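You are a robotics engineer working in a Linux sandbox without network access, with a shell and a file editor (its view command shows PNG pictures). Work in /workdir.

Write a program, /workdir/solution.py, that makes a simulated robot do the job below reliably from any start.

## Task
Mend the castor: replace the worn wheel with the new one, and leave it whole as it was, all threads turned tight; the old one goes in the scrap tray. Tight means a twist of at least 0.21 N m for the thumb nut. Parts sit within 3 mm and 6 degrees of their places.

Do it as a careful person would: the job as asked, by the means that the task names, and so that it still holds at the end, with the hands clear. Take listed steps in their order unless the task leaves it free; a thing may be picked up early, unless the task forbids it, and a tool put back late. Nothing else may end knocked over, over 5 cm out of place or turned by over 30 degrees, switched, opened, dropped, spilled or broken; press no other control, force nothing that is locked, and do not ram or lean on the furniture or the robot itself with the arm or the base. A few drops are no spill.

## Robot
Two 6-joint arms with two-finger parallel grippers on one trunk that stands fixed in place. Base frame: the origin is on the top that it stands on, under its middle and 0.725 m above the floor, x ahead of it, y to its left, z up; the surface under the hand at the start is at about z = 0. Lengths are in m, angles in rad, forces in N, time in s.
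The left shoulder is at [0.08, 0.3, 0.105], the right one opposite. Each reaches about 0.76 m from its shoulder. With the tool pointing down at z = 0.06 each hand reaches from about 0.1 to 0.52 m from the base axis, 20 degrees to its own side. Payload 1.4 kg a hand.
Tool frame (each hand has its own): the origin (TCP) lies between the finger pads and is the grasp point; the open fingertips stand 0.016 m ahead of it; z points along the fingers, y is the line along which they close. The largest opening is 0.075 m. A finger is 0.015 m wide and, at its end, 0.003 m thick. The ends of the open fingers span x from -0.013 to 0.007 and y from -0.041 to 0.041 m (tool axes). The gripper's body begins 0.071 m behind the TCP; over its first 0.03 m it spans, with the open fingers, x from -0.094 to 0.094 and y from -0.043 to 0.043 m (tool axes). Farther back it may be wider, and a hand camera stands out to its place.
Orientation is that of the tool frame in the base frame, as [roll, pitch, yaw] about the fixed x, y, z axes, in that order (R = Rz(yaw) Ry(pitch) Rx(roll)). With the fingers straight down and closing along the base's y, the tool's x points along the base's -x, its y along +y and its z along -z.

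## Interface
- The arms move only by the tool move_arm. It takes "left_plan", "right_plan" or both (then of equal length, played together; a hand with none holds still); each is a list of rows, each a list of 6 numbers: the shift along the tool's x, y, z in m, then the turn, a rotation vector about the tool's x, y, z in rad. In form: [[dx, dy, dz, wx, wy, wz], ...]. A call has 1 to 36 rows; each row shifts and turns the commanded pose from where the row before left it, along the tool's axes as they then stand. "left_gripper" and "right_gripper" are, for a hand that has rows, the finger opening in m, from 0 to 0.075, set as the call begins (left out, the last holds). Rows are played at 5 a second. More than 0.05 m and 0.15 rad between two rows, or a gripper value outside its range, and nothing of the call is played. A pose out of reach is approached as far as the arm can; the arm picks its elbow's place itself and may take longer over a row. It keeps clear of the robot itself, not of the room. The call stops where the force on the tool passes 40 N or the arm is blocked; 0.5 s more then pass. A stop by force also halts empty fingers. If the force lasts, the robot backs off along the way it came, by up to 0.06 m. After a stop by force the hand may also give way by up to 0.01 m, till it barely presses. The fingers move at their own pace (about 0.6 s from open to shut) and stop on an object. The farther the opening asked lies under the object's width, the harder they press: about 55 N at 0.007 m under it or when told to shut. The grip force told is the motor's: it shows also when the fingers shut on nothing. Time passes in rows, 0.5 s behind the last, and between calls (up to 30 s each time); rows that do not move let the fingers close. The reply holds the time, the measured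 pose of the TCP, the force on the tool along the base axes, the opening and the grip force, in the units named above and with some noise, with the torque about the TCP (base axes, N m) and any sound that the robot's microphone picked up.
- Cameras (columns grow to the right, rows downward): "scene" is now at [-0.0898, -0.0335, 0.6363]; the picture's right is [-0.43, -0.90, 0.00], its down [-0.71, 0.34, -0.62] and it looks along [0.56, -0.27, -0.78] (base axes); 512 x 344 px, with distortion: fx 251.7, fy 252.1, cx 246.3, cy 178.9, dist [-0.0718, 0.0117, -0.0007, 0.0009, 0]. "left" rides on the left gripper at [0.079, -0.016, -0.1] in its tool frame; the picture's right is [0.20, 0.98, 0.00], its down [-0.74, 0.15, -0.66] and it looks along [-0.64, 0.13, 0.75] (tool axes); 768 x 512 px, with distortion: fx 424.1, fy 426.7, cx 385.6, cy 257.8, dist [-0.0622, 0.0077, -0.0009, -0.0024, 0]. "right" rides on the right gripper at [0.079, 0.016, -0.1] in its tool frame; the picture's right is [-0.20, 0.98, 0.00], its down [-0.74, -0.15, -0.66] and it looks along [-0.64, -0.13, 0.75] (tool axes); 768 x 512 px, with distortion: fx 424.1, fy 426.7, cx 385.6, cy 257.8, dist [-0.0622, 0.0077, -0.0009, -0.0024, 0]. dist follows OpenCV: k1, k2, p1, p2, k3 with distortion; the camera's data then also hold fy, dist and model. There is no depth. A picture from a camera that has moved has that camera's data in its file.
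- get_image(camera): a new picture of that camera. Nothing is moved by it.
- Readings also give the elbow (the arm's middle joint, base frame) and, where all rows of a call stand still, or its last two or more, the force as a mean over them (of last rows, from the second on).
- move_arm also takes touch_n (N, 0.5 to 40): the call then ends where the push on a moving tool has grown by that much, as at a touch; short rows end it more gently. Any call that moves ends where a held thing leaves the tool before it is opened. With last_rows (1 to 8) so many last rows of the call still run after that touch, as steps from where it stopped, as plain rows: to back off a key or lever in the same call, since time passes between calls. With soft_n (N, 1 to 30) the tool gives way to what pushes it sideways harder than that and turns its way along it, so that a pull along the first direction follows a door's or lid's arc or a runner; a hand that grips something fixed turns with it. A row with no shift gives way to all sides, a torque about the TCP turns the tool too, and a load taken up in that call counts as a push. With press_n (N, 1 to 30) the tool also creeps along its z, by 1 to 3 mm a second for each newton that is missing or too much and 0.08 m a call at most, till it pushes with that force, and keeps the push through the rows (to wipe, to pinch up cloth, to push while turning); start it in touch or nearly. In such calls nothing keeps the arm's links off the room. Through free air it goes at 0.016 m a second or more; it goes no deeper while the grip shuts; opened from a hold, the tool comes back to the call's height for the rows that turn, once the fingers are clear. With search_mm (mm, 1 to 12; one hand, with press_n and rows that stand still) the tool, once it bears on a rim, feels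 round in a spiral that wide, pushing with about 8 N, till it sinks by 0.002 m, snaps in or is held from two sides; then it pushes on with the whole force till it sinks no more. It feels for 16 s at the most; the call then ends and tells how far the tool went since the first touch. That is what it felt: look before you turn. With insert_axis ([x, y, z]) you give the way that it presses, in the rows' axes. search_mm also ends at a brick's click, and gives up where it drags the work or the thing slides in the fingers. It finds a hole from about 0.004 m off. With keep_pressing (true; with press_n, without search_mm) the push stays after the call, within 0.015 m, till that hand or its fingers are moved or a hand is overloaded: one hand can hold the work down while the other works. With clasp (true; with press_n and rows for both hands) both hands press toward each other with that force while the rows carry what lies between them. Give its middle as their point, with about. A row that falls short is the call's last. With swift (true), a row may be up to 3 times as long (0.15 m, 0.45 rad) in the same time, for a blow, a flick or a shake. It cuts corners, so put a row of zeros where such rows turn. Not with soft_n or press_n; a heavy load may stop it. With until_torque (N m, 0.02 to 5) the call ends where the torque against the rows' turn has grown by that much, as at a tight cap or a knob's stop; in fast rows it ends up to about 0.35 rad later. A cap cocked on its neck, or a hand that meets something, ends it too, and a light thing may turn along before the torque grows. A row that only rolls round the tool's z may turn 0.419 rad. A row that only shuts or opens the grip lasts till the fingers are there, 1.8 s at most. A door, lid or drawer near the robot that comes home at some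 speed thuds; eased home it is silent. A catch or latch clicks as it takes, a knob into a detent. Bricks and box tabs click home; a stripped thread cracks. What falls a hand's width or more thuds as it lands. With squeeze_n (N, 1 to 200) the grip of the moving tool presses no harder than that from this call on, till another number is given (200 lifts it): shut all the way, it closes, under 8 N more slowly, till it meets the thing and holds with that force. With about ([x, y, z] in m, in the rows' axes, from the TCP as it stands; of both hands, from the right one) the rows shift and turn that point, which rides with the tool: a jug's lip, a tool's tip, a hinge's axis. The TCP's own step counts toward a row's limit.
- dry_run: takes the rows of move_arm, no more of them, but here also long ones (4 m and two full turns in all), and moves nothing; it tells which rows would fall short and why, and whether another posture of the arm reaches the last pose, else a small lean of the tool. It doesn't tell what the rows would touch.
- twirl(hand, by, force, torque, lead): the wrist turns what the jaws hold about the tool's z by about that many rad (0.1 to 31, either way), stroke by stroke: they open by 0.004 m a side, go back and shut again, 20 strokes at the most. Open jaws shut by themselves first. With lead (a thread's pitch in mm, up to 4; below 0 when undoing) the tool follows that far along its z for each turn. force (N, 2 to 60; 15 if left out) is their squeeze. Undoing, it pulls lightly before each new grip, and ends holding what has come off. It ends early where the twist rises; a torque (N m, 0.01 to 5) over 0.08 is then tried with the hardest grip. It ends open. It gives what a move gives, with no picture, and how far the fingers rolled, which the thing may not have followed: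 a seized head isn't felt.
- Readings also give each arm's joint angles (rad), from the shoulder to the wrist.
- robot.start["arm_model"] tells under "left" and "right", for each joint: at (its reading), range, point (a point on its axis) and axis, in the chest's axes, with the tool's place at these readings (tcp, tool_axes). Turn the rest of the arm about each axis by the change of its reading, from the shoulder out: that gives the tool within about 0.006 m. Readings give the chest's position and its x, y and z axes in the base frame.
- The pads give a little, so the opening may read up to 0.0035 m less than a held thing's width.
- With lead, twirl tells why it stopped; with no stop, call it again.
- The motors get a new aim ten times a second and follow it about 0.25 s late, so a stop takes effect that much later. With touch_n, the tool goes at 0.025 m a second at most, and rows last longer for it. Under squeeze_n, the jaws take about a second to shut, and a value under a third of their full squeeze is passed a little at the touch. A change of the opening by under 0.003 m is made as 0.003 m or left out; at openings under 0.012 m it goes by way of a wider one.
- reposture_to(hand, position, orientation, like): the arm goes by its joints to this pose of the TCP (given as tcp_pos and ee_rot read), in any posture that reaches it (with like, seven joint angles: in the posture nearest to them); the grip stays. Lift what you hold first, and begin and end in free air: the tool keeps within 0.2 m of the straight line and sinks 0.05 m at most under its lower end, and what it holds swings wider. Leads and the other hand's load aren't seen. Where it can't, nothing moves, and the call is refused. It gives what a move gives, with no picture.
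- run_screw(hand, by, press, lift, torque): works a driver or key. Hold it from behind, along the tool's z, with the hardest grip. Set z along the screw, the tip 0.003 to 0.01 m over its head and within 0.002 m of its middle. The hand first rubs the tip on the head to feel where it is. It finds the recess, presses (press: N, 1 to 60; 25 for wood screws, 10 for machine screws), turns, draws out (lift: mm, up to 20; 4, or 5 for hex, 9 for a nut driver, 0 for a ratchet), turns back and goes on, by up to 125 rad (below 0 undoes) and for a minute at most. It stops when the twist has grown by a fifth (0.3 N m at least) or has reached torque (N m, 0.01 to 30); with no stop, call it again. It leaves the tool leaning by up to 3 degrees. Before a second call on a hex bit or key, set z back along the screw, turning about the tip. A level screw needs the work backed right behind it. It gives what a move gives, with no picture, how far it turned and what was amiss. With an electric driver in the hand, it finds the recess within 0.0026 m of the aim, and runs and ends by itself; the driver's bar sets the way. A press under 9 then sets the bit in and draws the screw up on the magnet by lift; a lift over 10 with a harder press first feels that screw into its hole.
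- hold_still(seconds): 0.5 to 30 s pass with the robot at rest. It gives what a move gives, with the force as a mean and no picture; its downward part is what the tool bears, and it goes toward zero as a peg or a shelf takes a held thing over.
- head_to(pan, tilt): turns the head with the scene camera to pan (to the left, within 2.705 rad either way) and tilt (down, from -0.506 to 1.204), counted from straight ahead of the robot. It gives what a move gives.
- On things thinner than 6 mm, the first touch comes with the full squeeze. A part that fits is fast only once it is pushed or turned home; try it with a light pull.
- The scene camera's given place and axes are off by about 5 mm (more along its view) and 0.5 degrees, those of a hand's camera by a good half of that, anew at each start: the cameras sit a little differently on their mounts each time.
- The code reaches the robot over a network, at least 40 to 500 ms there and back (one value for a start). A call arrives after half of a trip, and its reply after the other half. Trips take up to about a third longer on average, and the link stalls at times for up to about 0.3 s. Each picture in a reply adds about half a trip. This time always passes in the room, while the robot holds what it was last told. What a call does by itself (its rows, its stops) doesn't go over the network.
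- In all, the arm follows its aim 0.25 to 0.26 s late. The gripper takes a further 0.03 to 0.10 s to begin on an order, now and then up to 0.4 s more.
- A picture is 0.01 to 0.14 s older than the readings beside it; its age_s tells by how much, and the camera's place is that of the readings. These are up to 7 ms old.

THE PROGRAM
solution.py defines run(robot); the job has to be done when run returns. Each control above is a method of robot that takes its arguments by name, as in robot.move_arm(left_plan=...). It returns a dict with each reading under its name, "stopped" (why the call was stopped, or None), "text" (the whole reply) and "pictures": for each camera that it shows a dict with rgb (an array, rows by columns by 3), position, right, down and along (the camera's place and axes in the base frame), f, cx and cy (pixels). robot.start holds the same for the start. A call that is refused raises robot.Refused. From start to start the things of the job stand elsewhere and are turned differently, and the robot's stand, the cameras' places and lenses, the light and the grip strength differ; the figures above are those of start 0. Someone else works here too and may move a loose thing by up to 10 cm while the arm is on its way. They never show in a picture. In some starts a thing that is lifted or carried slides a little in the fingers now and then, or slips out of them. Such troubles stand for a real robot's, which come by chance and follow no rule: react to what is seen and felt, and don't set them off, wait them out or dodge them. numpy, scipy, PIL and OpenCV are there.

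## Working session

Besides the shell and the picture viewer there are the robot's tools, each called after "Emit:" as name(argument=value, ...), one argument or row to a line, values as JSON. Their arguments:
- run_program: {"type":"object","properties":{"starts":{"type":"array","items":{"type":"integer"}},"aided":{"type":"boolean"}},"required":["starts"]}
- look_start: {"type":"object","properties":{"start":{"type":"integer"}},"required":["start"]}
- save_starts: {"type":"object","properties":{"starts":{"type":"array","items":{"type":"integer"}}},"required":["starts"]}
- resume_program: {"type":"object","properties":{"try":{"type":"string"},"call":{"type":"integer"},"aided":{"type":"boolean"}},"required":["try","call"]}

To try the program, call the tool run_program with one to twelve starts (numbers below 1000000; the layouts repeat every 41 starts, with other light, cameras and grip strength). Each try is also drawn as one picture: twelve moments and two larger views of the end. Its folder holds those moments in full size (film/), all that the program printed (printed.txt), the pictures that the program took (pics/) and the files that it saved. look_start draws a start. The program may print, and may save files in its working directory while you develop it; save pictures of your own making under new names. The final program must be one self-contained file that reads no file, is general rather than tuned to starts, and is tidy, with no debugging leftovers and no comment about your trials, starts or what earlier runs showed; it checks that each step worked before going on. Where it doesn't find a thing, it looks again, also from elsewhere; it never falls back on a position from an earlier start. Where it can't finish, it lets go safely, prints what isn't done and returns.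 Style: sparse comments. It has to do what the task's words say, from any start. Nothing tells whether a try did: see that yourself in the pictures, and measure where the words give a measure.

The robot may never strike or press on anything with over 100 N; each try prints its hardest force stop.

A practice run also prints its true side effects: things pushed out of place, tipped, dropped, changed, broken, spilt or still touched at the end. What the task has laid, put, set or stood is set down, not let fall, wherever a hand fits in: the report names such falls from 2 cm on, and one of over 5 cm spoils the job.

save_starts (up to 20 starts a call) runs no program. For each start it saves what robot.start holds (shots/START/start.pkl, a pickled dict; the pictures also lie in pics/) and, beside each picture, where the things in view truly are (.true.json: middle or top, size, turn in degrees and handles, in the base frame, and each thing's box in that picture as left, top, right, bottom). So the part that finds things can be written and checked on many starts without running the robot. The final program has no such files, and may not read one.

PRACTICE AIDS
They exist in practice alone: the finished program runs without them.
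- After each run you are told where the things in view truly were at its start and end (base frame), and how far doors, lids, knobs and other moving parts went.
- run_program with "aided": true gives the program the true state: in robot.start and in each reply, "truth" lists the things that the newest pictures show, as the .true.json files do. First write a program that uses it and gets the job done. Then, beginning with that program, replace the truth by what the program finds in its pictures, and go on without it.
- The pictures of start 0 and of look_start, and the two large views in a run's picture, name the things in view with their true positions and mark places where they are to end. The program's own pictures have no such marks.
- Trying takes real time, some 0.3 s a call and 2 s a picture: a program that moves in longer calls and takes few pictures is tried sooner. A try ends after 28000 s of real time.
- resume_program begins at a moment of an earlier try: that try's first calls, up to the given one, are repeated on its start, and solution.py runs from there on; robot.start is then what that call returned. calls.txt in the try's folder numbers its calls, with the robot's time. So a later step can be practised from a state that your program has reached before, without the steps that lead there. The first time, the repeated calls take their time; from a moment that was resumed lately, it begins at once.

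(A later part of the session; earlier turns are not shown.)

```bash
cd /workdir && wc -l sol/*.py dev/hook.py && cat dev/mk.sh && cat sol/a.py sol/b.py
```

```text
  357 sol/a.py
  149 sol/b.py
  207 sol/c.py
  195 sol/d.py
  562 sol/e.py
   95 dev/hook.py
 1565 total
#!/bin/bash
cd /workdir; cat sol/a.py sol/b.py sol/c.py sol/d.py sol/e.py "$@" > solution.py; python3 -c "import ast;ast.parse(open('solution.py').read())"
"""Replace the wheel of a castor that lies in its holder, axle upright.

Edge models of the castor and its parts are fitted to the hand cameras' pictures. The fits tell where
the parts are and also correct the arms' joint readings. Models are drawn in mm, all else is in m.
"""
from itertools import product

import cv2
import numpy as np
from scipy.ndimage import maximum_filter
from scipy.spatial import ConvexHull
from scipy.spatial.transform import Rotation

X, Y, Z = np.eye(3)
DOWN = np.diag([-1.0, 1.0, -1.0])
STILL = [0.0] * 6
FIXED = 0, 0
DEG = np.pi / 180
PADS = np.array([-0.0005, 0, 0.0105])


class Trouble(Exception):
    """A step that did not work."""


class Slipped(Trouble):
    """The part has left the fingers."""


# ---------------------------------------------------------------- geometry

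def unit(v):
    v = np.asarray(v, float)
    return v / np.maximum(np.linalg.norm(v, axis=-1, keepdims=True), 1e-12)


def rot(v):
    return Rotation.from_rotvec(v).as_matrix()


def log(R):
    return Rotation.from_matrix(R).as_rotvec()


def pose(R=np.eye(3), p=(0, 0, 0)):
    T = np.eye(4)
    T[:3, :3], T[:3, 3] = R, p
    return T


def inv(T):
    return pose(T[:3, :3].T, -T[:3, :3].T @ T[:3, 3])


def apply(T, points):
    return np.asarray(points) @ T[:3, :3].T + T[:3, 3]


def moved(T, shift):
    return pose(T[:3, :3], T[:3, 3] + shift)


def twist(x, centre):
    R = rot(x[3:])
    return pose(R, centre - R @ centre + x[:3])


def nearest_rotation(columns):
    u, _, v = np.linalg.svd(np.array(columns, float).T)
    return u @ v


def turn_between(a, b):
    axis = np.cross(a, b)
    return rot(unit(axis) * np.arctan2(np.linalg.norm(axis), np.dot(a, b)))


def bearing(v):
    return np.arctan2(v[1], v[0])


def wrap(angle, period=2 * np.pi):
    return (angle + period / 2) % period - period / 2


def tilt(T):
    return np.arccos(min(1.0, abs(T[2, 2])))


def apart(a, b):
    return np.linalg.norm((np.asarray(a) - b)[..., :2], axis=-1)


# ---------------------------------------------------------------- pictures and edge models

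def faint(image):
    """The slope at which an edge counts half: lower in the dark."""
    return np.clip(0.02 * image.mean(-1), 2, 4)


class Picture:
    def __init__(self, data):
        self.rgb = np.asarray(data['rgb'])
        self.size = np.array(self.rgb.shape[1::-1])
        self.pose = pose(nearest_rotation([data['right'], data['down'], data['along']]), data['position'])
        self.f = np.array([data['f'], data.get('fy', data['f'])])
        self.c = np.array([data['cx'], data['cy']])
        self.dist = np.array(data.get('dist', np.zeros(5)), float)
        self.image = cv2.GaussianBlur(np.sqrt(self.rgb.astype(np.float32) + 12) * 16, (0, 0), 0.8)
        self.maps = None

    def project(self, points):
        x, y = np.clip(points[..., :2] / np.maximum(points[..., 2:], 1e-3), -1.7, 1.7).T
        k1, k2, p1, p2, k3 = self.dist
        r = x * x + y * y
        g = 1 + r * (k1 + r * (k2 + r * k3))
        bent = [x * g + 2 * p1 * x * y + p2 * (r + 2 * x * x), y * g + p1 * (r + 2 * y * y) + 2 * p2 * x * y]
        return np.array(bent).T * self.f + self.c

    def ray(self, uv):
        flat = ((np.asarray(uv, float) - self.c) / self.f).reshape(1, 1, 2)
        return unit([*cv2.undistortPoints(flat, np.eye(3), self.dist).ravel(), 1])

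    def shows(self, points):
        uv = self.project(points)
        return (points[..., 2] > 0.02) & ((uv > 3) & (uv < self.size - 4)).all(-1)

    def sample(self, uv):
        uv = uv.astype(np.float32)
        return cv2.remap(self.image, uv[..., 0], uv[..., 1], cv2.INTER_LINEAR,
                         borderMode=cv2.BORDER_REPLICATE)

    def edge_maps(self):
        """How much each pixel looks like an edge, for twelve directions."""
        if self.maps is None:
            smooth = cv2.GaussianBlur(self.image, (0, 0), 0.8)
            gx, gy = cv2.Sobel(smooth, -1, 1, 0) / 8, cv2.Sobel(smooth, -1, 0, 1) / 8
            xx, xy, yy = (a.sum(2) for a in (gx * gx, gx * gy, gy * gy))
            size = np.sqrt(xx + yy)
            weight, maps = size / (size + faint(smooth)), []
            for c, s in zip(np.cos(np.arange(12) * np.pi / 12), np.sin(np.arange(12) * np.pi / 12)):
                share = (c * c * xx + 2 * c * s * xy + s * s * yy) / (size * size + 1e-6)
                maps.append(cv2.GaussianBlur((share ** 6 - 0.226) * weight, (0, 0), 1.6))
            self.maps = np.array(maps, np.float32)
        return self.maps


class Shape:
    """Samples along the edges of a rigid thing, and convex solids that hide what is behind it.

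    A sample holds: place, tangent, the normals of its two faces, rounding, and for a pole its side."""

    def __init__(self, step=2.5):
        self.step, self.edges, self.solids = step, np.zeros((0, 14)), []

    def add(self, other, shift):
        edges = other.edges.copy()
        edges[:, :3] += shift
        self.edges = np.vstack([self.edges, edges])
        self.solids += [np.c_[s[:, :3], s[:, 3] + s[:, :3] @ shift] for s in other.solids]

    def edge(self, points, tangent, n1, n2, radius=0, side=0):
        one = np.ones((len(points), 1))
        columns = [points / 1e3, unit(tangent), unit(n1), unit(n2), radius / 1e3, side]
        self.edges = np.vstack([self.edges, np.hstack([c * one for c in columns])])

    def line(self, a, b, n1=Z, n2=Z, radius=0, side=0, step=None):
        a, b = np.array(a, float), np.array(b, float)
        n = max(1, round(np.linalg.norm(b - a) / (step or self.step)))
        self.edge(a + np.outer((np.arange(n) + 0.5) / n, b - a), b - a, n1, n2, radius, side)

    def ring(self, r, z, n1=(0, 1), n2=(0, 1), at=(0, 0), radius=0, arc=(0, 2 * np.pi)):
        n = max(2, round((arc[1] - arc[0]) * max(r, 5) / self.step))
        a = arc[0] + (np.arange(n) + 0.5) / n * (arc[1] - arc[0])
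        out = np.c_[np.cos(a), np.sin(a), 0 * a]
        self.edge(out * r + [*at, z], np.cross(Z, out), out * n1[0] + Z * n1[1], out * n2[0] + Z * n2[1],
                  radius)

    def solid(self, points):
        planes = np.unique(np.round(ConvexHull(np.array(points, float)).equations, 5), axis=0)
        self.solids.append(planes * [1, 1, 1, -1e-3])

    def block(self, low, high):
        self.solid([(x, y, z) for x in (low[0], high[0]) for y in (low[1], high[1])
                    for z in (low[2], high[2])])

    def sector(self, profile, angles=np.arange(12) * np.pi / 6, at=(0, 0)):
        self.solid([(at[0] + r * np.cos(a), at[1] + r * np.sin(a), z) for a in angles for r, z in profile])

    def pole(self, r, z0, z1, at=(0, 0)):
        for side in (-1, 1):
            self.line([*at, z0], [*at, z1], X, X, r, side)
        self.sector([(r, z0), (r, z1)], at=at)

    def box(self, low, high, r):
        low, high, axes = np.array(low, float), np.array(high, float), np.eye(3)
        for a, b, c in ((0, 1, 2), (1, 2, 0), (2, 0, 1)):
            for sb, sc in ((-1, -1), (-1, 1), (1, -1), (1, 1)):
                start = np.where(axes[b] * sb + axes[c] * sc > 0, high - r, low + r)
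                self.line(start, start + axes[a] * (high - low - 2 * r), axes[b] * sb, axes[c] * sc, r)
        self.block(low + 0.45 * r, high - 0.45 * r)

    def slab(self, x, y0, y1, z0, z1, corner, r):
        """A plate with round corners and edges."""
        centres = [(x - corner, y1 - corner), (corner - x, y1 - corner),
                   (corner - x, y0 + corner), (x - corner, y0 + corner)]
        for z, n in ((z0 + r, -1), (z1 - r, 1)):
            for k, out in enumerate((X, Y, -X, -Y)):
                a, b = (np.r_[c, z] + out * (corner - r) for c in (centres[k - 1], centres[k]))
                self.line(a, b, out, n * Z, r)
                self.ring(corner - r, z, (1, 0), (0, n), centres[k], r, (k * np.pi / 2, (k + 1) * np.pi / 2))
        self.solid([(cx + (corner - r / 2) * dx, cy + (corner - r / 2) * dy, z) for cx, cy in centres
                    for dx, dy in ((1, 0), (0, 1), (-1, 0), (0, -1)) for z in (z0 + r / 2, z1 - r / 2)])

    def seen(self, T):
        """Points and tangents in the camera's frame, and weights: 0 for edges that face away."""
        c, t, n1, n2, r, side = np.split(self.edges, [3, 6, 9, 12, 13], axis=1)
        eye = inv(T)[:3, 3] - c
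        eye -= (eye * t).sum(1, keepdims=True) * t
        sine = np.clip(r / np.linalg.norm(eye, axis=1, keepdims=True), 0, 0.9)
        eye, middle = unit(eye), unit(n1 + n2)
        f1, f2 = ((eye * n).sum(1, keepdims=True) > 0 for n in (n1, n2))
        out = np.cross(t, eye)
        out *= np.where(side != 0, side, np.sign((out * middle).sum(1, keepdims=True)))
        crease = f1 & f2 & (side == 0)
        points = c + r * np.where(crease, middle, out * np.sqrt(1 - sine ** 2) + eye * sine)
        weight = (f1 | f2 | (side != 0)) * np.where(crease & (r > 0), 0.15, 1)
        return apply(T, points), t @ T[:3, :3].T, weight[:, 0]

    def holds(self, T, points, margin):
        local = apply(inv(T), points)
        return any((local @ planes[:, :3].T < planes[:, 3] + margin).all(1).any() for planes in self.solids)

    def hides(self, T, points, grow):
        eye = inv(T)[:3, 3]
        rays = apply(inv(T), points) - eye
        hidden = np.zeros(len(points), bool)
        for planes in self.solids:
            slope = rays @ planes[:, :3].T
            t = (planes[:, 3] + grow - planes[:, :3] @ eye) / np.where(slope == 0, 1e-12, slope)
            hidden |= np.where(slope < 0, t, 0).max(1) < np.minimum(np.where(slope >= 0, t, 1).min(1), 1)
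        return hidden


class Fit:
    def __init__(self, T, cov, hits=0.0, score=0.0):
        self.pose, self.cov, self.hits, self.score = T, cov, hits, score


def visible(pic, shape, T, screens):
    points, _, weight = shape.seen(T)
    index = np.flatnonzero((weight > 0) & pic.shows(points))
    for screen, place, grow in [(shape, T, -0.0004), *screens]:
        index = index[~screen.hides(place, points[index], grow)]
    return index


def outline(pic, points, tangents):
    """Pixels, normals and foreshortening of edge samples."""
    uv = pic.project(points)
    step = pic.project(points + 1e-4 * tangents) - uv
    length = np.linalg.norm(step, axis=1) * points[:, 2] / (1e-4 * pic.f[0])
    return uv, unit(step[:, ::-1] * [-1, 1]), np.minimum(length, 1)


def nearest_edges(pic, uv, normal, spread):
    """The likeliest edge pixel along each normal, and its strength from 0 to 1."""
    reach = np.ceil(2 * spread + 0.5)
    steps = np.arange(-reach - 1.5, reach + 1.51, 0.5)
    across = uv[:, None] + steps[:, None] * normal[:, None]
    along = (normal[:, ::-1] * [1, -1])[:, None]
    profile = np.mean([pic.sample(across + k * along) for k in (-2.4, -1.2, 0, 1.2, 2.4)], axis=0)
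    slope = np.linalg.norm(profile[:, 2:] - profile[:, :-2], axis=2)
    a, b, c = slope[:, :-2], slope[:, 1:-1], slope[:, 2:]
    offset = steps[2:-2] + np.clip(0.25 * (a - c) / np.minimum(a - 2 * b + c, -1e-6), -0.5, 0.5)
    strength = np.where((b >= a) & (b > c), b * b / (b * b + faint(profile[:, 2:-2]) ** 2), 0)
    merit = strength * np.sqrt(b) * np.exp(-0.5 * (offset / (1.3 * spread)) ** 2)
    best = np.arange(len(uv)), merit.argmax(1)
    return uv + normal * offset[best][:, None], strength[best]


def refine(pic, shape, T, screens, centre, slack, prior=None, axes=None, widest=6):
    """Fit a pose to the edges. slack is the prior's spread along and about the axes, at the centre."""
    prior = T if prior is None else prior
    basis = np.kron(np.eye(2), prior[:3, :3] if axes is None else axes)
    stiffness = basis @ np.diag(1 / np.square(slack)) @ basis.T
    for stage, spread in enumerate(s for s in (6, 4, 2.5, 1.5, 1.2, 1) if s <= widest):
        if stage in (0, 2):
            index = visible(pic, shape, T, screens)
        if len(index) < 6:
            return Fit(T, np.linalg.inv(stiffness))
        points, tangents, weight = (a[index] for a in shape.seen(T))
        uv, normal, length = outline(pic, points, tangents)
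        weight = weight * length
        goal, strength = nearest_edges(pic, uv, normal, spread)
        for _ in range(3):
            c, uv = apply(T, centre), pic.project(points)
            g = np.stack([((pic.project(points + 1e-6 * e) - uv) * normal).sum(1) for e in (X, Y, Z)], 1)
            J = np.hstack([g, np.cross(points - c, g)]) / 1e-6
            miss = ((goal - uv) * normal).sum(1)
            w = weight * strength / (1 + (miss / (0.6 * spread)) ** 2) ** 2 / (0.8 * spread) ** 2
            pull = np.r_[apply(prior, centre) - c, log(prior[:3, :3] @ T[:3, :3].T)]
            H = J.T @ (J * w[:, None]) + stiffness
            change = twist(np.linalg.solve(H, J.T @ (w * miss) + stiffness @ pull), c)
            T, points = change @ T, apply(change, points)
    hits = (weight * strength * np.exp(-0.5 * (miss / 0.8) ** 2)).sum()
    return Fit(T, np.linalg.inv(H), hits, hits / weight.sum())


def slide(pic, shape, T, screens, centre, reach, turns=(0,), scales=(1,)):
    """Shift, turn and scale the outline in the picture. Gives (merit, pose) for the best matches."""
    index = visible(pic, shape, T, screens)
    if len(index) < 12:
        return []
    points, tangents, weight = (a[index[::len(index) // 350 + 1]] for a in shape.seen(T))
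    c, maps, found = apply(T, centre), pic.edge_maps(), []
    shifts = np.arange(-reach, reach + 1, 2)
    for turn in turns:
        for scale in scales:
            change = twist(np.r_[c * (1 / scale - 1), unit(c) * turn], c)
            uv, normal, length = outline(pic, apply(change, points), tangents @ change[:3, :3].T)
            bins = np.round(bearing(normal.T) * 12 / np.pi).astype(int) % 12
            merit = np.zeros((len(shifts),) * 2, np.float32)
            for k, (u, v), w in zip(bins, np.round(uv).astype(int) - reach, weight * length):
                i, j = max(0, (1 - v) // 2), max(0, (1 - u) // 2)
                patch = maps[k, v + 2 * i:max(0, v + 2 * reach + 1):2, u + 2 * j:max(0, u + 2 * reach + 1):2]
                merit[i:i + patch.shape[0], j:j + patch.shape[1]] += w * patch
            merit /= (weight * length).sum()
            peaks = (merit == cv2.dilate(merit, np.ones((5, 5)))) & (merit > 0.6 * merit.max())
            found += [(merit[i, j], shifts[[j, i]], change) for i, j in zip(*np.nonzero(peaks))]
    best = []
    for merit, shift, change in sorted(found, key=lambda f: -f[0])[:60]:
        if len(best) < 3 and all(np.hypot(*(shift - b[1])) > 5 for b in best):
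            swing = turn_between(unit(c), pic.ray(pic.project(c) + shift))
            best.append((merit, shift, pose(swing) @ change @ T))
    return [(merit, place) for merit, _, place in best]


def scan(pic, shape, T, screens, centre, axes, spans):
    """Try a grid of shifts along the axes and turns about them, each span as (step, count either way).

    Gives the best few poses."""
    index = visible(pic, shape, T, screens)
    if len(index) < 12:
        return []
    points, tangents, weight = (a[index[::len(index) // 150 + 1]] for a in shape.seen(T))
    _, normal, length = outline(pic, points, tangents)
    bins, c = np.round(bearing(normal.T) * 12 / np.pi).astype(int) % 12, apply(T, centre)
    grid = np.meshgrid(*(step * np.arange(-count, count + 1) for step, count in spans), indexing='ij')
    moves = np.stack(grid, -1).reshape(-1, 2, 3) @ axes.T
    tried = points + moves[:, :1] + np.cross(moves[:, 1:], points - c)
    u, v = np.clip(np.round(pic.project(tried.astype(np.float32))), 0, pic.size - 1).astype(int).T
    merit = ((weight * length) @ pic.edge_maps()[bins[:, None], v, u]).reshape(grid[0].shape)
    peaks = np.flatnonzero(merit == maximum_filter(merit, 5))
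    return [twist(moves[k].ravel(), c) @ T for k in peaks[np.argsort(-merit.ravel()[peaks])[:4]]]


# ---------------------------------------------------------------- the things
# The castor's frame: origin on the table under the axle, z up, the holder toward -y.
# A part's frame: origin in the middle of its underside.

def fork_shape():
    s = Shape()
    s.box([-50.2, -165.1, 8.2], [50.2, 39.5, 24.1], 3.7)
    s.box([-23.8, -155.9, 18], [23.8, -128.4, 76.9], 2.5)
    s.box([-19.3, -106.1, 31.4], [19.3, -72.1, 93.6], 2.3)
    s.slab(17.3, -105, 17, 24, 32.6, 10, 1)
    s.ring(11, 37.2, (1, 0), (0, 1))
    s.pole(6, 38, 92)
    for y, top in ((0, 127.6), (-88, 118.7)):
        s.pole(4, 94, top - 1, (0, y))
        s.ring(3, top, (1, 1), (0, 1), (0, y))
    mat = [(-91.1, -456, 8.6), (130.9, -456, 8.6), (130.9, 456, 8.6), (-91.1, 456, 8.6)]
    for k in range(4):
        s.line(mat[k - 1], mat[k], step=8)
    return s


def wheel_shape():
    s = Shape()
    s.ring(18, 44, (1, 0), (0, 1))
    s.pole(18, 30, 44)
    s.ring(12.95, 44)
    s.ring(6.3, 44)
    s.ring(43.85, 35, (-1, 0), (0, 1))
    s.ring(51, 36)
    s.ring(58, 35, (0.15, 1), (1, 0.6))
    s.ring(61.4, 29.4, (1, 0.6), (1, 0), radius=0.3)
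    s.ring(61.4, 14.6, (1, 0), (1, -0.6), radius=0.3)
    s.sector([(18, 0), (46, 15), (46, 29), (18, 30)])
    tyre = [(45.5, 9), (45.5, 35), (57.5, 34.5), (61, 29), (61, 15), (57.5, 9.5)]
    for k in range(16):
        s.sector(tyre, np.array([k, k + 1]) * np.pi / 8)
    return s


def bush_shape(r, bore, height):
    s = Shape(1.5)
    s.ring(r, height, (1, 0), (0, 1))
    s.ring(r, 0, (1, 0), (0, -1))
    s.ring(bore, height)
    s.pole(r, 0, height)
    return s


def cap_shape():
    s = Shape(1.5)
    s.ring(9.05, 0, (1, 0), (0, -1))
    s.ring(9.05, 11.7, (1, 0), (1, 1.5), radius=0.01)
    s.pole(9.05, 0, 11.7)
    s.sector([(9, 11), (5, 14.5)])
    return s


def plate_shape():
    s = Shape()
    s.slab(16.9, -60.9, 60.9, 0, 10, 9.8, 1.1)
    for y in (-44, 44):
        s.ring(4.4, 9.6, at=(0, y))
    return s


def tray_shape():
    s = Shape(4)
    for k, out in enumerate((X, Y, -X, -Y)):
        along = np.cross(Z, out)
        s.line(84.5 * out - 72 * along + 27.5 * Z, 84.5 * out + 72 * along + 27.5 * Z)
        s.ring(12.5, 27.5, at=72 * (out + along)[:2], arc=(k * np.pi / 2, (k + 1) * np.pi / 2))
        s.solid([r * out + t * along + z * Z for r in (80, 84) for t in (-80, 80) for z in (0, 27)])
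    return s


def finger_outline(gap):
    s = Shape(1.8)
    for side in (-1, 1):
        corners = np.array([(-39.76, 0, -30), (-6.9, 0, 15.06), (5.77, 0, 15.31), (5.77, 2.81, 15.31),
                            (6.78, 7.03, -12.83), (7.26, 21.56, -48.82)])
        corners[:, 1] = side * (gap * 500 + corners[:, 1])
        for a, b in zip(corners, corners[1:]):
            s.line(a + 0.7 * unit(b - a), b - 0.7 * unit(b - a), X, X)
    return s


def hand_shape(gap):
    s = Shape()
    sections = [(-7, 6, 2.9, 15.5), (-27.5, 7, 7.1, -13), (-54, 7.5, 22, -49), (-54, 7.5, 23, -75)]
    for side in (-1, 1):
        for pair in zip(sections, sections[1:]):
            s.solid([(x, side * (gap * 500 + y), z) for far, near, thick, z in pair
                     for x in (far, near) for y in (0, thick)])
    s.block([-60, -70, -90], [9, 70, -57])
    return s


def hand_points(gap):
    """Points over the hand's outside, for keeping it clear of things."""
    z = np.arange(15.5, -71, -6.5)
    far = np.interp(-z, [-15.5, 4, 15, 26, 35, 41, 45, 50], [-7, -20, -30, -40, -50, -60, -70, -95])
    thick = np.interp(-z, [-15.5, 13, 49], [3, 7, 23])
    fingers = [(x, side * (gap * 500 + y), h) for h, f, t in zip(z, far, thick) for side in (-1, 1)
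               for x in np.linspace(f, 7, 3 + int(-f / 14)) for y in (0, t)]
    body = [(x, y, -71) for x in np.linspace(-94, 100, 20) for y in np.linspace(-48, 48, 10)]
    return np.array(fingers + body) / 1e3


class Thing:
    """Something that lies on the table. turns: the turns about its axis that look different."""

    def __init__(self, name, shape, radius, height, turns=(0,)):
        self.name, self.shape, self.turns = name, shape, np.array(turns) * DEG
        self.radius, self.height = radius / 1e3, height / 1e3
        self.middle = Z * self.height / 2
        self.pose, self.seated = None, False

    def stances(self):
        """The ways it may lie, likeliest first: its poses over the ground under its middle."""
        return [[pose(rot(Z * turn)) for turn in self.turns]]


class Part(Thing):
    """A part of the castor. tips: how high over its underside the fingertips grip it."""

    def __init__(self, name, shape, radius, height, width, seat, tips, squeeze, turns=(0,)):
        super().__init__(name, shape, radius, height, turns)
        self.width, self.tips, self.squeeze = width / 1e3, tips / 1e3, squeeze
        self.seat = np.array(seat) / 1e3
        self.free = 0.1187 if seat[1] < -80 else 0.1276
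        self.entry = 0.093 if seat[2] < 90 else 0.1187 if seat[1] else self.free
        self.gap = self.width + 0.016
        self.seated, self.proud = True, 0
        self.offset = self.gripped = None

    def hold(self, lean):
        """The part's pose in the tool's frame, for a grip that leans outward about the closing line."""
        R = rot(Z * np.pi / 2) @ rot(-Y * lean) @ DOWN
        pads = Z * (self.tips + 0.005 + 0.0064 * abs(np.sin(lean)))
        return inv(pose(R, pads - R @ PADS))


class Wheel(Part):
    def __init__(self, name):
        super().__init__(name, wheel_shape(), 62, 44, 36, (0, 0, 37), 32, 45)

    def stances(self):
        tilts = [rot(rot(Z * a) @ X * 14 * DEG) for a in np.arange(8) * np.pi / 4]
        return super().stances() + [[pose(R, self.middle - R @ self.middle) for R in tilts]]
```

```bash
cd /workdir && cat sol/c.py sol/d.py
```

```text
# ---------------------------------------------------------------- the arms

def heading_of(T):
    """Where a downward tool faces: away from its camera."""
    return bearing(T[:3, 1]) - np.pi / 2


def standing(point, heading):
    """The pose of an upright part whose y axis has this heading."""
    return pose(rot(Z * (heading - np.pi / 2)), point)


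class Arm:
    """Kinematics, a running estimate of the readings' errors, and moves to true poses."""
    JOINTS = [0, 1, 3, 4, 5, 6]
    PLAY = np.array([0.2, 0.1, 0.1, 0.15, 0.2, 0.25]) * DEG

    def __init__(self, job, name):
        self.job, self.name = job, name
        model, chest = job.now['arm_model'][name], np.array(job.now['chest position'])
        self.rest, self.limits = np.array(model['at'])[self.JOINTS], np.array(model['range'])[self.JOINTS]
        self.pivots = np.array(model['point'])[self.JOINTS] + chest
        self.axes = unit(np.array(model['axis'])[self.JOINTS])
        self.home = pose(nearest_rotation(model['tool_axes']), model['tcp'] + chest)
        # joint offsets, shift of the base, and joint play that holds only near where it was seen
        self.error = np.zeros(15)
        self.cov = np.diag(np.r_[np.array([2, 0.7, 0.7, 3, 3, 4]) * DEG, [0.012] * 3, self.PLAY] ** 2)
        self.seen_at = None
        self.mount = None
        self.load = None
        self.snapped = False
        self.descent = []
        self.aim = self.reading()

    def forward(self, q):
        T, axes, pivots = np.eye(4), [], []
        for axis, pivot, angle in zip(self.axes, self.pivots, q - self.rest):
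            axes.append(T[:3, :3] @ axis)
            pivots.append(apply(T, pivot))
            T = T @ twist(np.r_[0, 0, 0, axis * angle], pivot)
        T = T @ self.home
        return T, np.hstack([np.cross(axes, T[:3, 3] - pivots), axes]).T

    def inverse(self, goal, q):
        for _ in range(30):
            T, J = self.forward(q)
            miss = np.r_[goal[:3, 3] - T[:3, 3], log(goal[:3, :3] @ T[:3, :3].T)]
            if np.abs(miss).max() < 2e-5:
                return q
            step = np.linalg.solve(J.T @ J + 1e-5 * np.eye(6), J.T @ miss)
            q = q + step * min(1, 0.4 / np.abs(step).max())
        return None

    def sense(self, what):
        return np.array(self.job.now[f'{self.name}_{what}'])

    def reading(self):
        return pose(Rotation.from_euler('xyz', self.sense('ee_rot')).as_matrix(), self.sense('tcp_pos'))

    def joints(self):
        told = self.sense('joint angles')[self.JOINTS]
        q = self.inverse(self.reading(), told)
        return told if q is None else q

    def play_kept(self, q):
        return np.zeros(6) if self.seen_at is None else np.exp(-np.abs(q - self.seen_at) / 0.15)

    def at(self):
        """Where the tool truly is."""
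        q = self.joints()
        return moved(self.forward(q + self.error[:6] + self.error[9:] * self.play_kept(q))[0], self.error[6:9])

    def solve(self, goal):
        """The joint readings at which the tool truly has this pose."""
        q = self.rest.copy()
        azimuth = self.azimuth(goal[:3, 3])
        q[0], q[5] = azimuth * self.axes[0, 2], wrap(heading_of(goal) - azimuth) * self.axes[5, 2]
        q = self.inverse(moved(goal, -self.error[6:9]), q)
        if q is None:
            return None
        q = q - self.error[:6]
        return q - self.error[9:] * self.play_kept(q)

    def learn(self, seen, noise):
        q = self.joints()
        kept = self.play_kept(q)
        fade = np.r_[np.ones(9), kept]
        before = self.error = self.error * fade
        drift = np.r_[[0] * 6, [1e-8] * 3, self.PLAY ** 2 * (1.25 - kept ** 2)]
        self.cov = self.cov * np.outer(fade, fade) + np.diag(drift)
        self.seen_at = q
        for _ in range(2):
            T, J = self.forward(q + self.error[:6] + self.error[9:])
            H = np.hstack([J, np.eye(6)[:, :3], J])
            miss = np.r_[seen[:3, 3] - T[:3, 3] - self.error[6:9], log(seen[:3, :3] @ T[:3, :3].T)]
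            gain = self.cov @ H.T @ np.linalg.inv(H @ self.cov @ H.T + noise)
            self.error = before + gain @ (miss + H @ (self.error - before))
        self.cov = self.cov - gain @ H @ self.cov

    def azimuth(self, point):
        return bearing(point - self.pivots[0])

    def reaches(self, *goals, margin=0.015):
        for goal in goals:
            q = self.solve(goal)
            if q is None or np.minimum(q - self.limits[:, 0], self.limits[:, 1] - q).min() < margin:
                return False
        return True

    def leaning(self, goal, pivot=None):
        """This pose, leaned outward as far as the wrist needs."""
        pivot = apply(goal, PADS) if pivot is None else pivot
        across = rot(Z * self.azimuth(pivot)) @ Y
        for lean in np.r_[0:8, 8:60:2] * DEG:
            T = twist(np.r_[0, 0, 0, -lean * across], pivot) @ goal
            if self.reaches(T):
                return T
        raise Trouble(f'the {self.name} arm cannot reach {np.round(goal[:3, 3], 2)}')

    def overlook(self, point, distance, yaw=0):
        """A pose that points at this place from above."""
        R = rot(Z * (self.azimuth(point) + yaw)) @ DOWN
        return self.leaning(pose(R, point + Z * distance), point if apart(point, self.pivots[0]) > 0.22 else None)

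    def play(self, rows, gap=None, **options):
        """Gives why the rows were not played to their end, or None."""
        if gap is not None:
            options[self.name + '_gripper'] = float(gap)
        for first in range(0, len(rows), 36):
            some = rows[first:first + 36]
            reply = self.job.now = self.job.robot.move_arm(**{self.name + '_plan': some}, **options)
            self.snapped |= 'snap' in reply['text'].partition('heard')[2].partition('\n')[0]
            stop = reply['stopped'] or next((key for key in reply if 'reach' in key), None)
            for row in some:
                self.aim = self.aim @ pose(rot(row[3:]), row[:3])
            if stop:
                self.aim = self.reading()
            if self.load and self.lost():
                raise Slipped(f'the {self.load.name} slipped out of the fingers')
            if stop:
                return stop
        return None

    def must(self, stop):
        if stop:
            raise Trouble(f'the {self.name} arm was stopped: {stop}')

    def rows_through(self, path):
        rows, T = [], self.aim
        for goal in path:
            step = inv(T) @ goal
            rows.append([*np.round(step[:3, 3], 4).tolist(), *np.round(log(step[:3, :3]), 3).tolist()])
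            T = T @ pose(rot(rows[-1][3:]), rows[-1][:3])
        return rows

    def go(self, *goals, step=0.04, turn=0.14, trim=False, **options):
        """Move through true poses. With trim, the present lag behind the aim is made up for."""
        q = self.inverse(self.aim, self.joints())
        q = self.joints() if q is None else q
        lag = q - self.joints() if trim else 0
        path = [self.aim]
        for goal in goals:
            end = self.solve(goal)
            if end is None:
                raise Trouble(f'the {self.name} arm cannot reach {np.round(goal[:3, 3], 2)}')
            count, excess = 1, 2
            while excess > 1:
                leg = [self.forward(q + (end + lag - q) * (k + 1) / count)[0] for k in range(count)]
                hops = [inv(a) @ b for a, b in zip(path[-1:] + leg, leg)]
                excess = max(max(np.linalg.norm(h[:3, 3]) / step, np.linalg.norm(log(h[:3, :3])) / turn)
                             for h in hops)
                count = max(count + 1, int(count * excess))
            path, q = path + leg, end + lag
        return self.play(self.rows_through(path[1:]), **options)

    def settle(self, goal, tolerance=0.001):
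        """Go down to this pose and make up for the lag. False if the hand lands on something."""
        push = max(0, self.sense('wrist_force')[2])
        for k in range(3):
            stop = self.go(goal, step=0.004, trim=k > 0)
            miss = (self.at() - goal)[:3, 3]
            if stop or miss[2] > 0.002 and self.sense('wrist_force')[2] > push + 10:
                return False
            if np.abs(miss).max() < tolerance:
                break
        return True

    def grip(self, part, squeeze, over=0.003):
        """Shut the fingers. Tells whether they hold something as wide as this part."""
        for _ in range(3):
            self.play([STILL] * 2, 0, squeeze_n=squeeze)
            if self.sense('finger_gap') < part.width + 0.001:
                break
        return -0.005 < self.sense('finger_gap') - part.width < over

    def open(self, gap):
        self.load = None
        self.play([STILL], gap)

    def lost(self):
        return self.sense('finger_gap') < self.load.width - 0.007

    def holding(self):
        """Where the held part is."""
        return self.at() @ self.load.offset


# ---------------------------------------------------------------- seeing

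class View:
    """A picture with the transform from the base frame to its camera, and what blocks the sight."""

    def __init__(self, pic, T, screens):
        self.pic, self.T, self.screens = pic, T, screens


class Bench:
    """What is known about the things and the hands, kept up to date by looking."""

    def __init__(self, robot):
        self.robot, self.now = robot, robot.start
        self.arms = self.left, self.right = Arm(self, 'left'), Arm(self, 'right')
        self.fork, self.castor = fork_shape(), None
        nut = bush_shape(14.7, 4.25, 13.75)
        self.cap = Part('cap', cap_shape(), 9, 15, 18, (0, 0, 119), 1.5, 25)
        self.axle_nut = Part('axle nut', nut, 15, 14, 29.5, (0, 0, 104), 2, 28)
        self.rear_nut = Part('rear nut', nut, 15, 14, 29.5, (0, -88, 104), 2, 28)
        self.plate = Part('side plate', plate_shape(), 62, 10, 34, (0, -44, 94), 1.5, 40, range(0, 180, 12))
        self.spacer = Part('spacer', bush_shape(11, 6.35, 12.1), 11, 12, 22, (0, 0, 81), 2, 25)
        self.worn, self.new = Wheel('worn wheel'), Wheel('new wheel')
        self.new.seated = False
        self.tray = Thing('scrap tray', tray_shape(), 100, 28, range(0, 90, 10))
        self.parts = [self.cap, self.axle_nut, self.rear_nut, self.plate, self.spacer, self.worn, self.new]

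    def assembly(self, without=None):
        shape = Shape()
        shape.add(self.fork, np.zeros(3))
        for part in self.parts:
            if part.seated and part is not without:
                shape.add(part.shape, part.seat + Z * part.proud)
        return shape

    def lying(self, without=None):
        return [t for t in [self.tray, *self.parts] if t.pose is not None and t is not without]

    def obstacles(self, without=None):
        return [(self.assembly(without), self.castor)] + [(t.shape, t.pose) for t in self.lying(without)]

    def on_board(self, point):
        """How far this place lies inside the board's edge."""
        x, y, _ = apply(inv(self.castor), point).T
        return np.minimum(0.115 - abs(x - 0.02), 0.46 - abs(y))

    def ground(self, point):
        return np.array([point[0], point[1], 0.0086 if self.on_board(point) > 0 else 0])

    def picture(self, camera):
        return Picture(self.robot.get_image(camera=camera)['pictures'][camera])

    def measure_mount(self, arm, pic):
        """Find the hand camera's place on the hand by the outline of the open fingers."""
        shape, told = finger_outline(0.075), inv(pic.pose) @ arm.reading()
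        starts = slide(pic, shape, told, [], np.zeros(3), 50, scales=(0.92, 0.96, 1, 1.04, 1.08))
        slack = [0.004] * 3 + [0.003] * 3
        fit = max((refine(pic, shape, S, [], np.zeros(3), slack, told) for _, S in starts),
                  key=lambda f: f.hits)
        arm.mount = fit.pose
        return fit.score > 0.5

    def measure_castor(self, pic):
        """Find the castor in a scene picture, starting from what is yellow like its cap."""
        r, g, b = cv2.GaussianBlur(pic.rgb.astype(np.float32), (0, 0), 1).transpose(2, 0, 1)
        yellow = (np.minimum(0.8 * r, g) - b) / (r + g + 60)
        yellow -= cv2.GaussianBlur(yellow, (0, 0), 5)
        rows, columns = np.nonzero(yellow == cv2.dilate(yellow, np.ones((9, 9))))
        shape, centre, spots, starts = self.assembly(), np.array([0, -0.04, 0.08]), [], []
        for k in np.argsort(-yellow[rows, columns])[:60]:
            ray = pic.pose[:3, :3] @ pic.ray((columns[k], rows[k]))
            point = pic.pose[:3, 3] + ray * (0.127 - pic.pose[2, 3]) / min(ray[2], -0.01)
            if 0.1 < point[0] < 0.45 and abs(point[1]) < 0.4:
                spots.append(point * [1, 1, 0])
        for point in spots[:4]:
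            for heading in np.arange(0, 360, 8) * DEG:
                T = inv(pic.pose) @ standing(point, heading)
                starts += slide(pic, shape, T, [], centre, 6)[:1]
        slack, axes = [0.01, 0.01, 0.002, 0.005, 0.005, 0.1], pic.pose[:3, :3].T
        fits = [refine(pic, shape, S, [], centre, slack, axes=axes, widest=2.5)
                for _, S in sorted(starts, key=lambda s: -s[0])[:4]]
        fit = max(fits, key=lambda f: f.hits, default=None)
        if fit:
            turned = (fit.pose @ twist(np.r_[0, 0, 0, 0, 0, a * DEG], centre) for a in np.arange(-7, 7.1, 0.7))
            fit = max((refine(pic, shape, S, [], centre, slack, axes=axes, widest=4) for S in turned),
                      key=lambda f: f.hits)
        self.fit = fit
        if fit and fit.score > 0.45:
            T = pic.pose @ fit.pose
            self.castor = standing(apply(T, Z * 0.08) * [1, 1, 0], bearing(T[:3, 1]))
            return View(pic, fit.pose @ inv(self.castor), [])

    def look(self, arm, without=None):
        """Take a hand picture; measure the held part, and the hand's place by the castor."""
        pic, hand = self.picture(arm.name), hand_shape(arm.sense('finger_gap'))
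        screens = [(hand, arm.mount, 0.0015)]
        if arm.load:
            self.measure_load(arm, pic, [(hand, arm.mount, 0.0006)])
            screens.append((arm.load.shape, arm.mount @ arm.load.offset, 0.002))
        self.measure_hand(arm, pic, screens, self.assembly(without))
        return View(pic, arm.mount @ inv(arm.at()), screens)

    def measure_load(self, arm, pic, screens):
        """Measure the held part. Unless it has clearly slid, it stays near where it was gripped."""
        part = arm.load
        up, middle = unit(part.gripped[:3, 2] * [1, 0, 1]), apply(part.gripped, part.middle) * [1, 0, 1]
        squared = np.array([-Y, np.cross(Y, up), up]).T
        T = arm.mount @ pose(squared, middle - squared @ part.middle)
        axes, slack = T[:3, :3], np.array([0.0004, 0.0004, 0.0004, 0.03, 0.01, 0.01])
        fit = refine(pic, part.shape, T, screens, part.middle, slack, widest=2.5)
        swings = 0.0012 / part.radius, 12 if part.radius > 0.03 else 4
        spans = [FIXED, (0.001, 6), (0.001, 12), swings, FIXED, FIXED]
        for start in scan(pic, part.shape, T, screens, part.middle, axes, spans):
            other = refine(pic, part.shape, start, screens, part.middle, slack * [1, 1, 15, 6, 1, 1], T, axes, 2.5)
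            if other.hits > 1.15 * fit.hits + 3:
                fit = other
                part.gripped = inv(arm.mount) @ fit.pose
        part.offset, part.fit = inv(arm.mount) @ fit.pose, fit

    def measure_hand(self, arm, pic, screens, shape):
        T, centre, fits = arm.mount @ inv(arm.at()) @ self.castor, (0, -0.04, 0.08), []
        if arm.seen_at is not None:
            fits.append(refine(pic, shape, T, screens, centre, [0.004] * 3 + [0.015] * 3))
        if not fits or fits[0].score < 0.55 and len(visible(pic, shape, T, screens)) > 300:
            reach = 50 if fits else 110
            starts = slide(pic, shape, T, screens, centre, reach, np.arange(-8, 9, 2) * DEG, (0.93, 1, 1.07))
            fits += [refine(pic, shape, S, screens, centre, [0.01] * 3 + [0.1] * 3) for _, S in starts]
        fit = arm.fit = max(fits, key=lambda f: f.hits, default=Fit(T, None))
        if fit.score > 0.5 and fit.hits > 40:
            camera = self.castor @ inv(fit.pose)
            seen = camera @ arm.mount
            G = np.kron(np.eye(2), camera[:3, :3])
            G[:3, 3:] = np.cross(np.eye(3), seen[:3, 3] - apply(self.castor, centre)) @ camera[:3, :3]
            doubt = 4 + (250 / fit.hits) ** 2
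            arm.learn(seen, doubt * G @ fit.cov @ G.T + np.diag([5e-5] * 3 + [5e-4] * 3) ** 2)

    def screens(self, view, thing):
        return view.screens + [(shape, view.T @ T, 0.001) for shape, T in self.obstacles(thing)]

    def best_fit(self, view, thing, starts, widths=(6,)):
        """The best fit from these pairs of start and prior, if it is good enough."""
        screens, swing, fits = self.screens(view, thing), 0.15 if isinstance(thing, Wheel) else 0.03, []
        for (start, prior), widest in product(starts, widths):
            fit = refine(view.pic, thing.shape, view.T @ start, screens, thing.middle,
                         [0.02, 0.02, 0.003, swing, swing, 0.2], view.T @ prior, view.T[:3, :3], widest)
            if fit.score > 0.45 and fit.hits > 0.2 * thing.shape.seen(fit.pose)[2].sum():
                fits.append(fit)
        thing.fit = max(fits, key=lambda f: f.hits * f.score, default=None)
        return thing.fit

    def match(self, view, thing, guesses, reach):
        screens, eye, starts = self.screens(view, thing), inv(view.T)[:3, 3], []
        for guess in guesses:
            middle = apply(guess, thing.middle)
            for merit, S in slide(view.pic, thing.shape, view.T @ guess, screens, thing.middle, reach):
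                ray = apply(inv(view.T) @ S, thing.middle) - eye
                level = eye + ray * (middle[2] - eye[2]) / ray[2]
                if all(apart(level, t.pose[:3, 3]) > 0.012 for t in self.lying(thing) if t is not self.tray):
                    starts.append((merit, moved(guess, eye + ray - middle), moved(guess, level - middle)))
        return self.best_fit(view, thing, [s[1:] for s in sorted(starts, key=lambda s: -s[0])[:8]])

    def locate(self, view, thing):
        """Measure a lying thing where it is expected."""
        T = view.T @ thing.pose
        step = 4 * np.linalg.norm(T[:3, 3]) / view.pic.f[0]
        spans = [(step, 12), (step, 12), (0.003, 2), FIXED, FIXED, (0.03, 2 * (len(thing.turns) > 1))]
        starts = [T] + scan(view.pic, thing.shape, T, self.screens(view, thing), thing.middle, view.T[:3, :3], spans)
        fit = self.best_fit(view, thing, [(inv(view.T) @ S, thing.pose) for S in starts], (2.5, 6))
        if fit:
            thing.pose = inv(view.T) @ fit.pose
        return bool(fit)

    def search(self, view, thing):
        """Look for a thing all over the table in this view."""
        pic, eye, spots = view.pic, inv(view.T), []
        step = 32 if isinstance(thing, Wheel) and pic.size[0] < 600 else 80
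        for u in np.arange(step / 2, pic.size[0], step):
            for v in np.arange(step / 2, pic.size[1], step):
                ray = eye[:3, :3] @ pic.ray((u, v))
                point = eye[:3, 3] + ray * (thing.middle[2] - eye[2, 3]) / min(ray[2], -0.01)
                x, y, _ = apply(inv(self.castor), point)
                if -0.3 < x < 0.2 and abs(y) < 0.6 and apart(point, eye[:3, 3]) < 3 * eye[2, 3]:
                    spots.append(self.ground(point))
        best = None
        for stances in thing.stances():
            fit = self.match(view, thing, [moved(S, p) for p in spots for S in stances], step // 2 + 6)
            if fit and (best is None or fit.score > best.score):
                best = fit
            if best and best.score > 0.7:
                break
        if best:
            thing.pose, thing.fit = inv(view.T) @ best.pose, best
        return bool(best)
```

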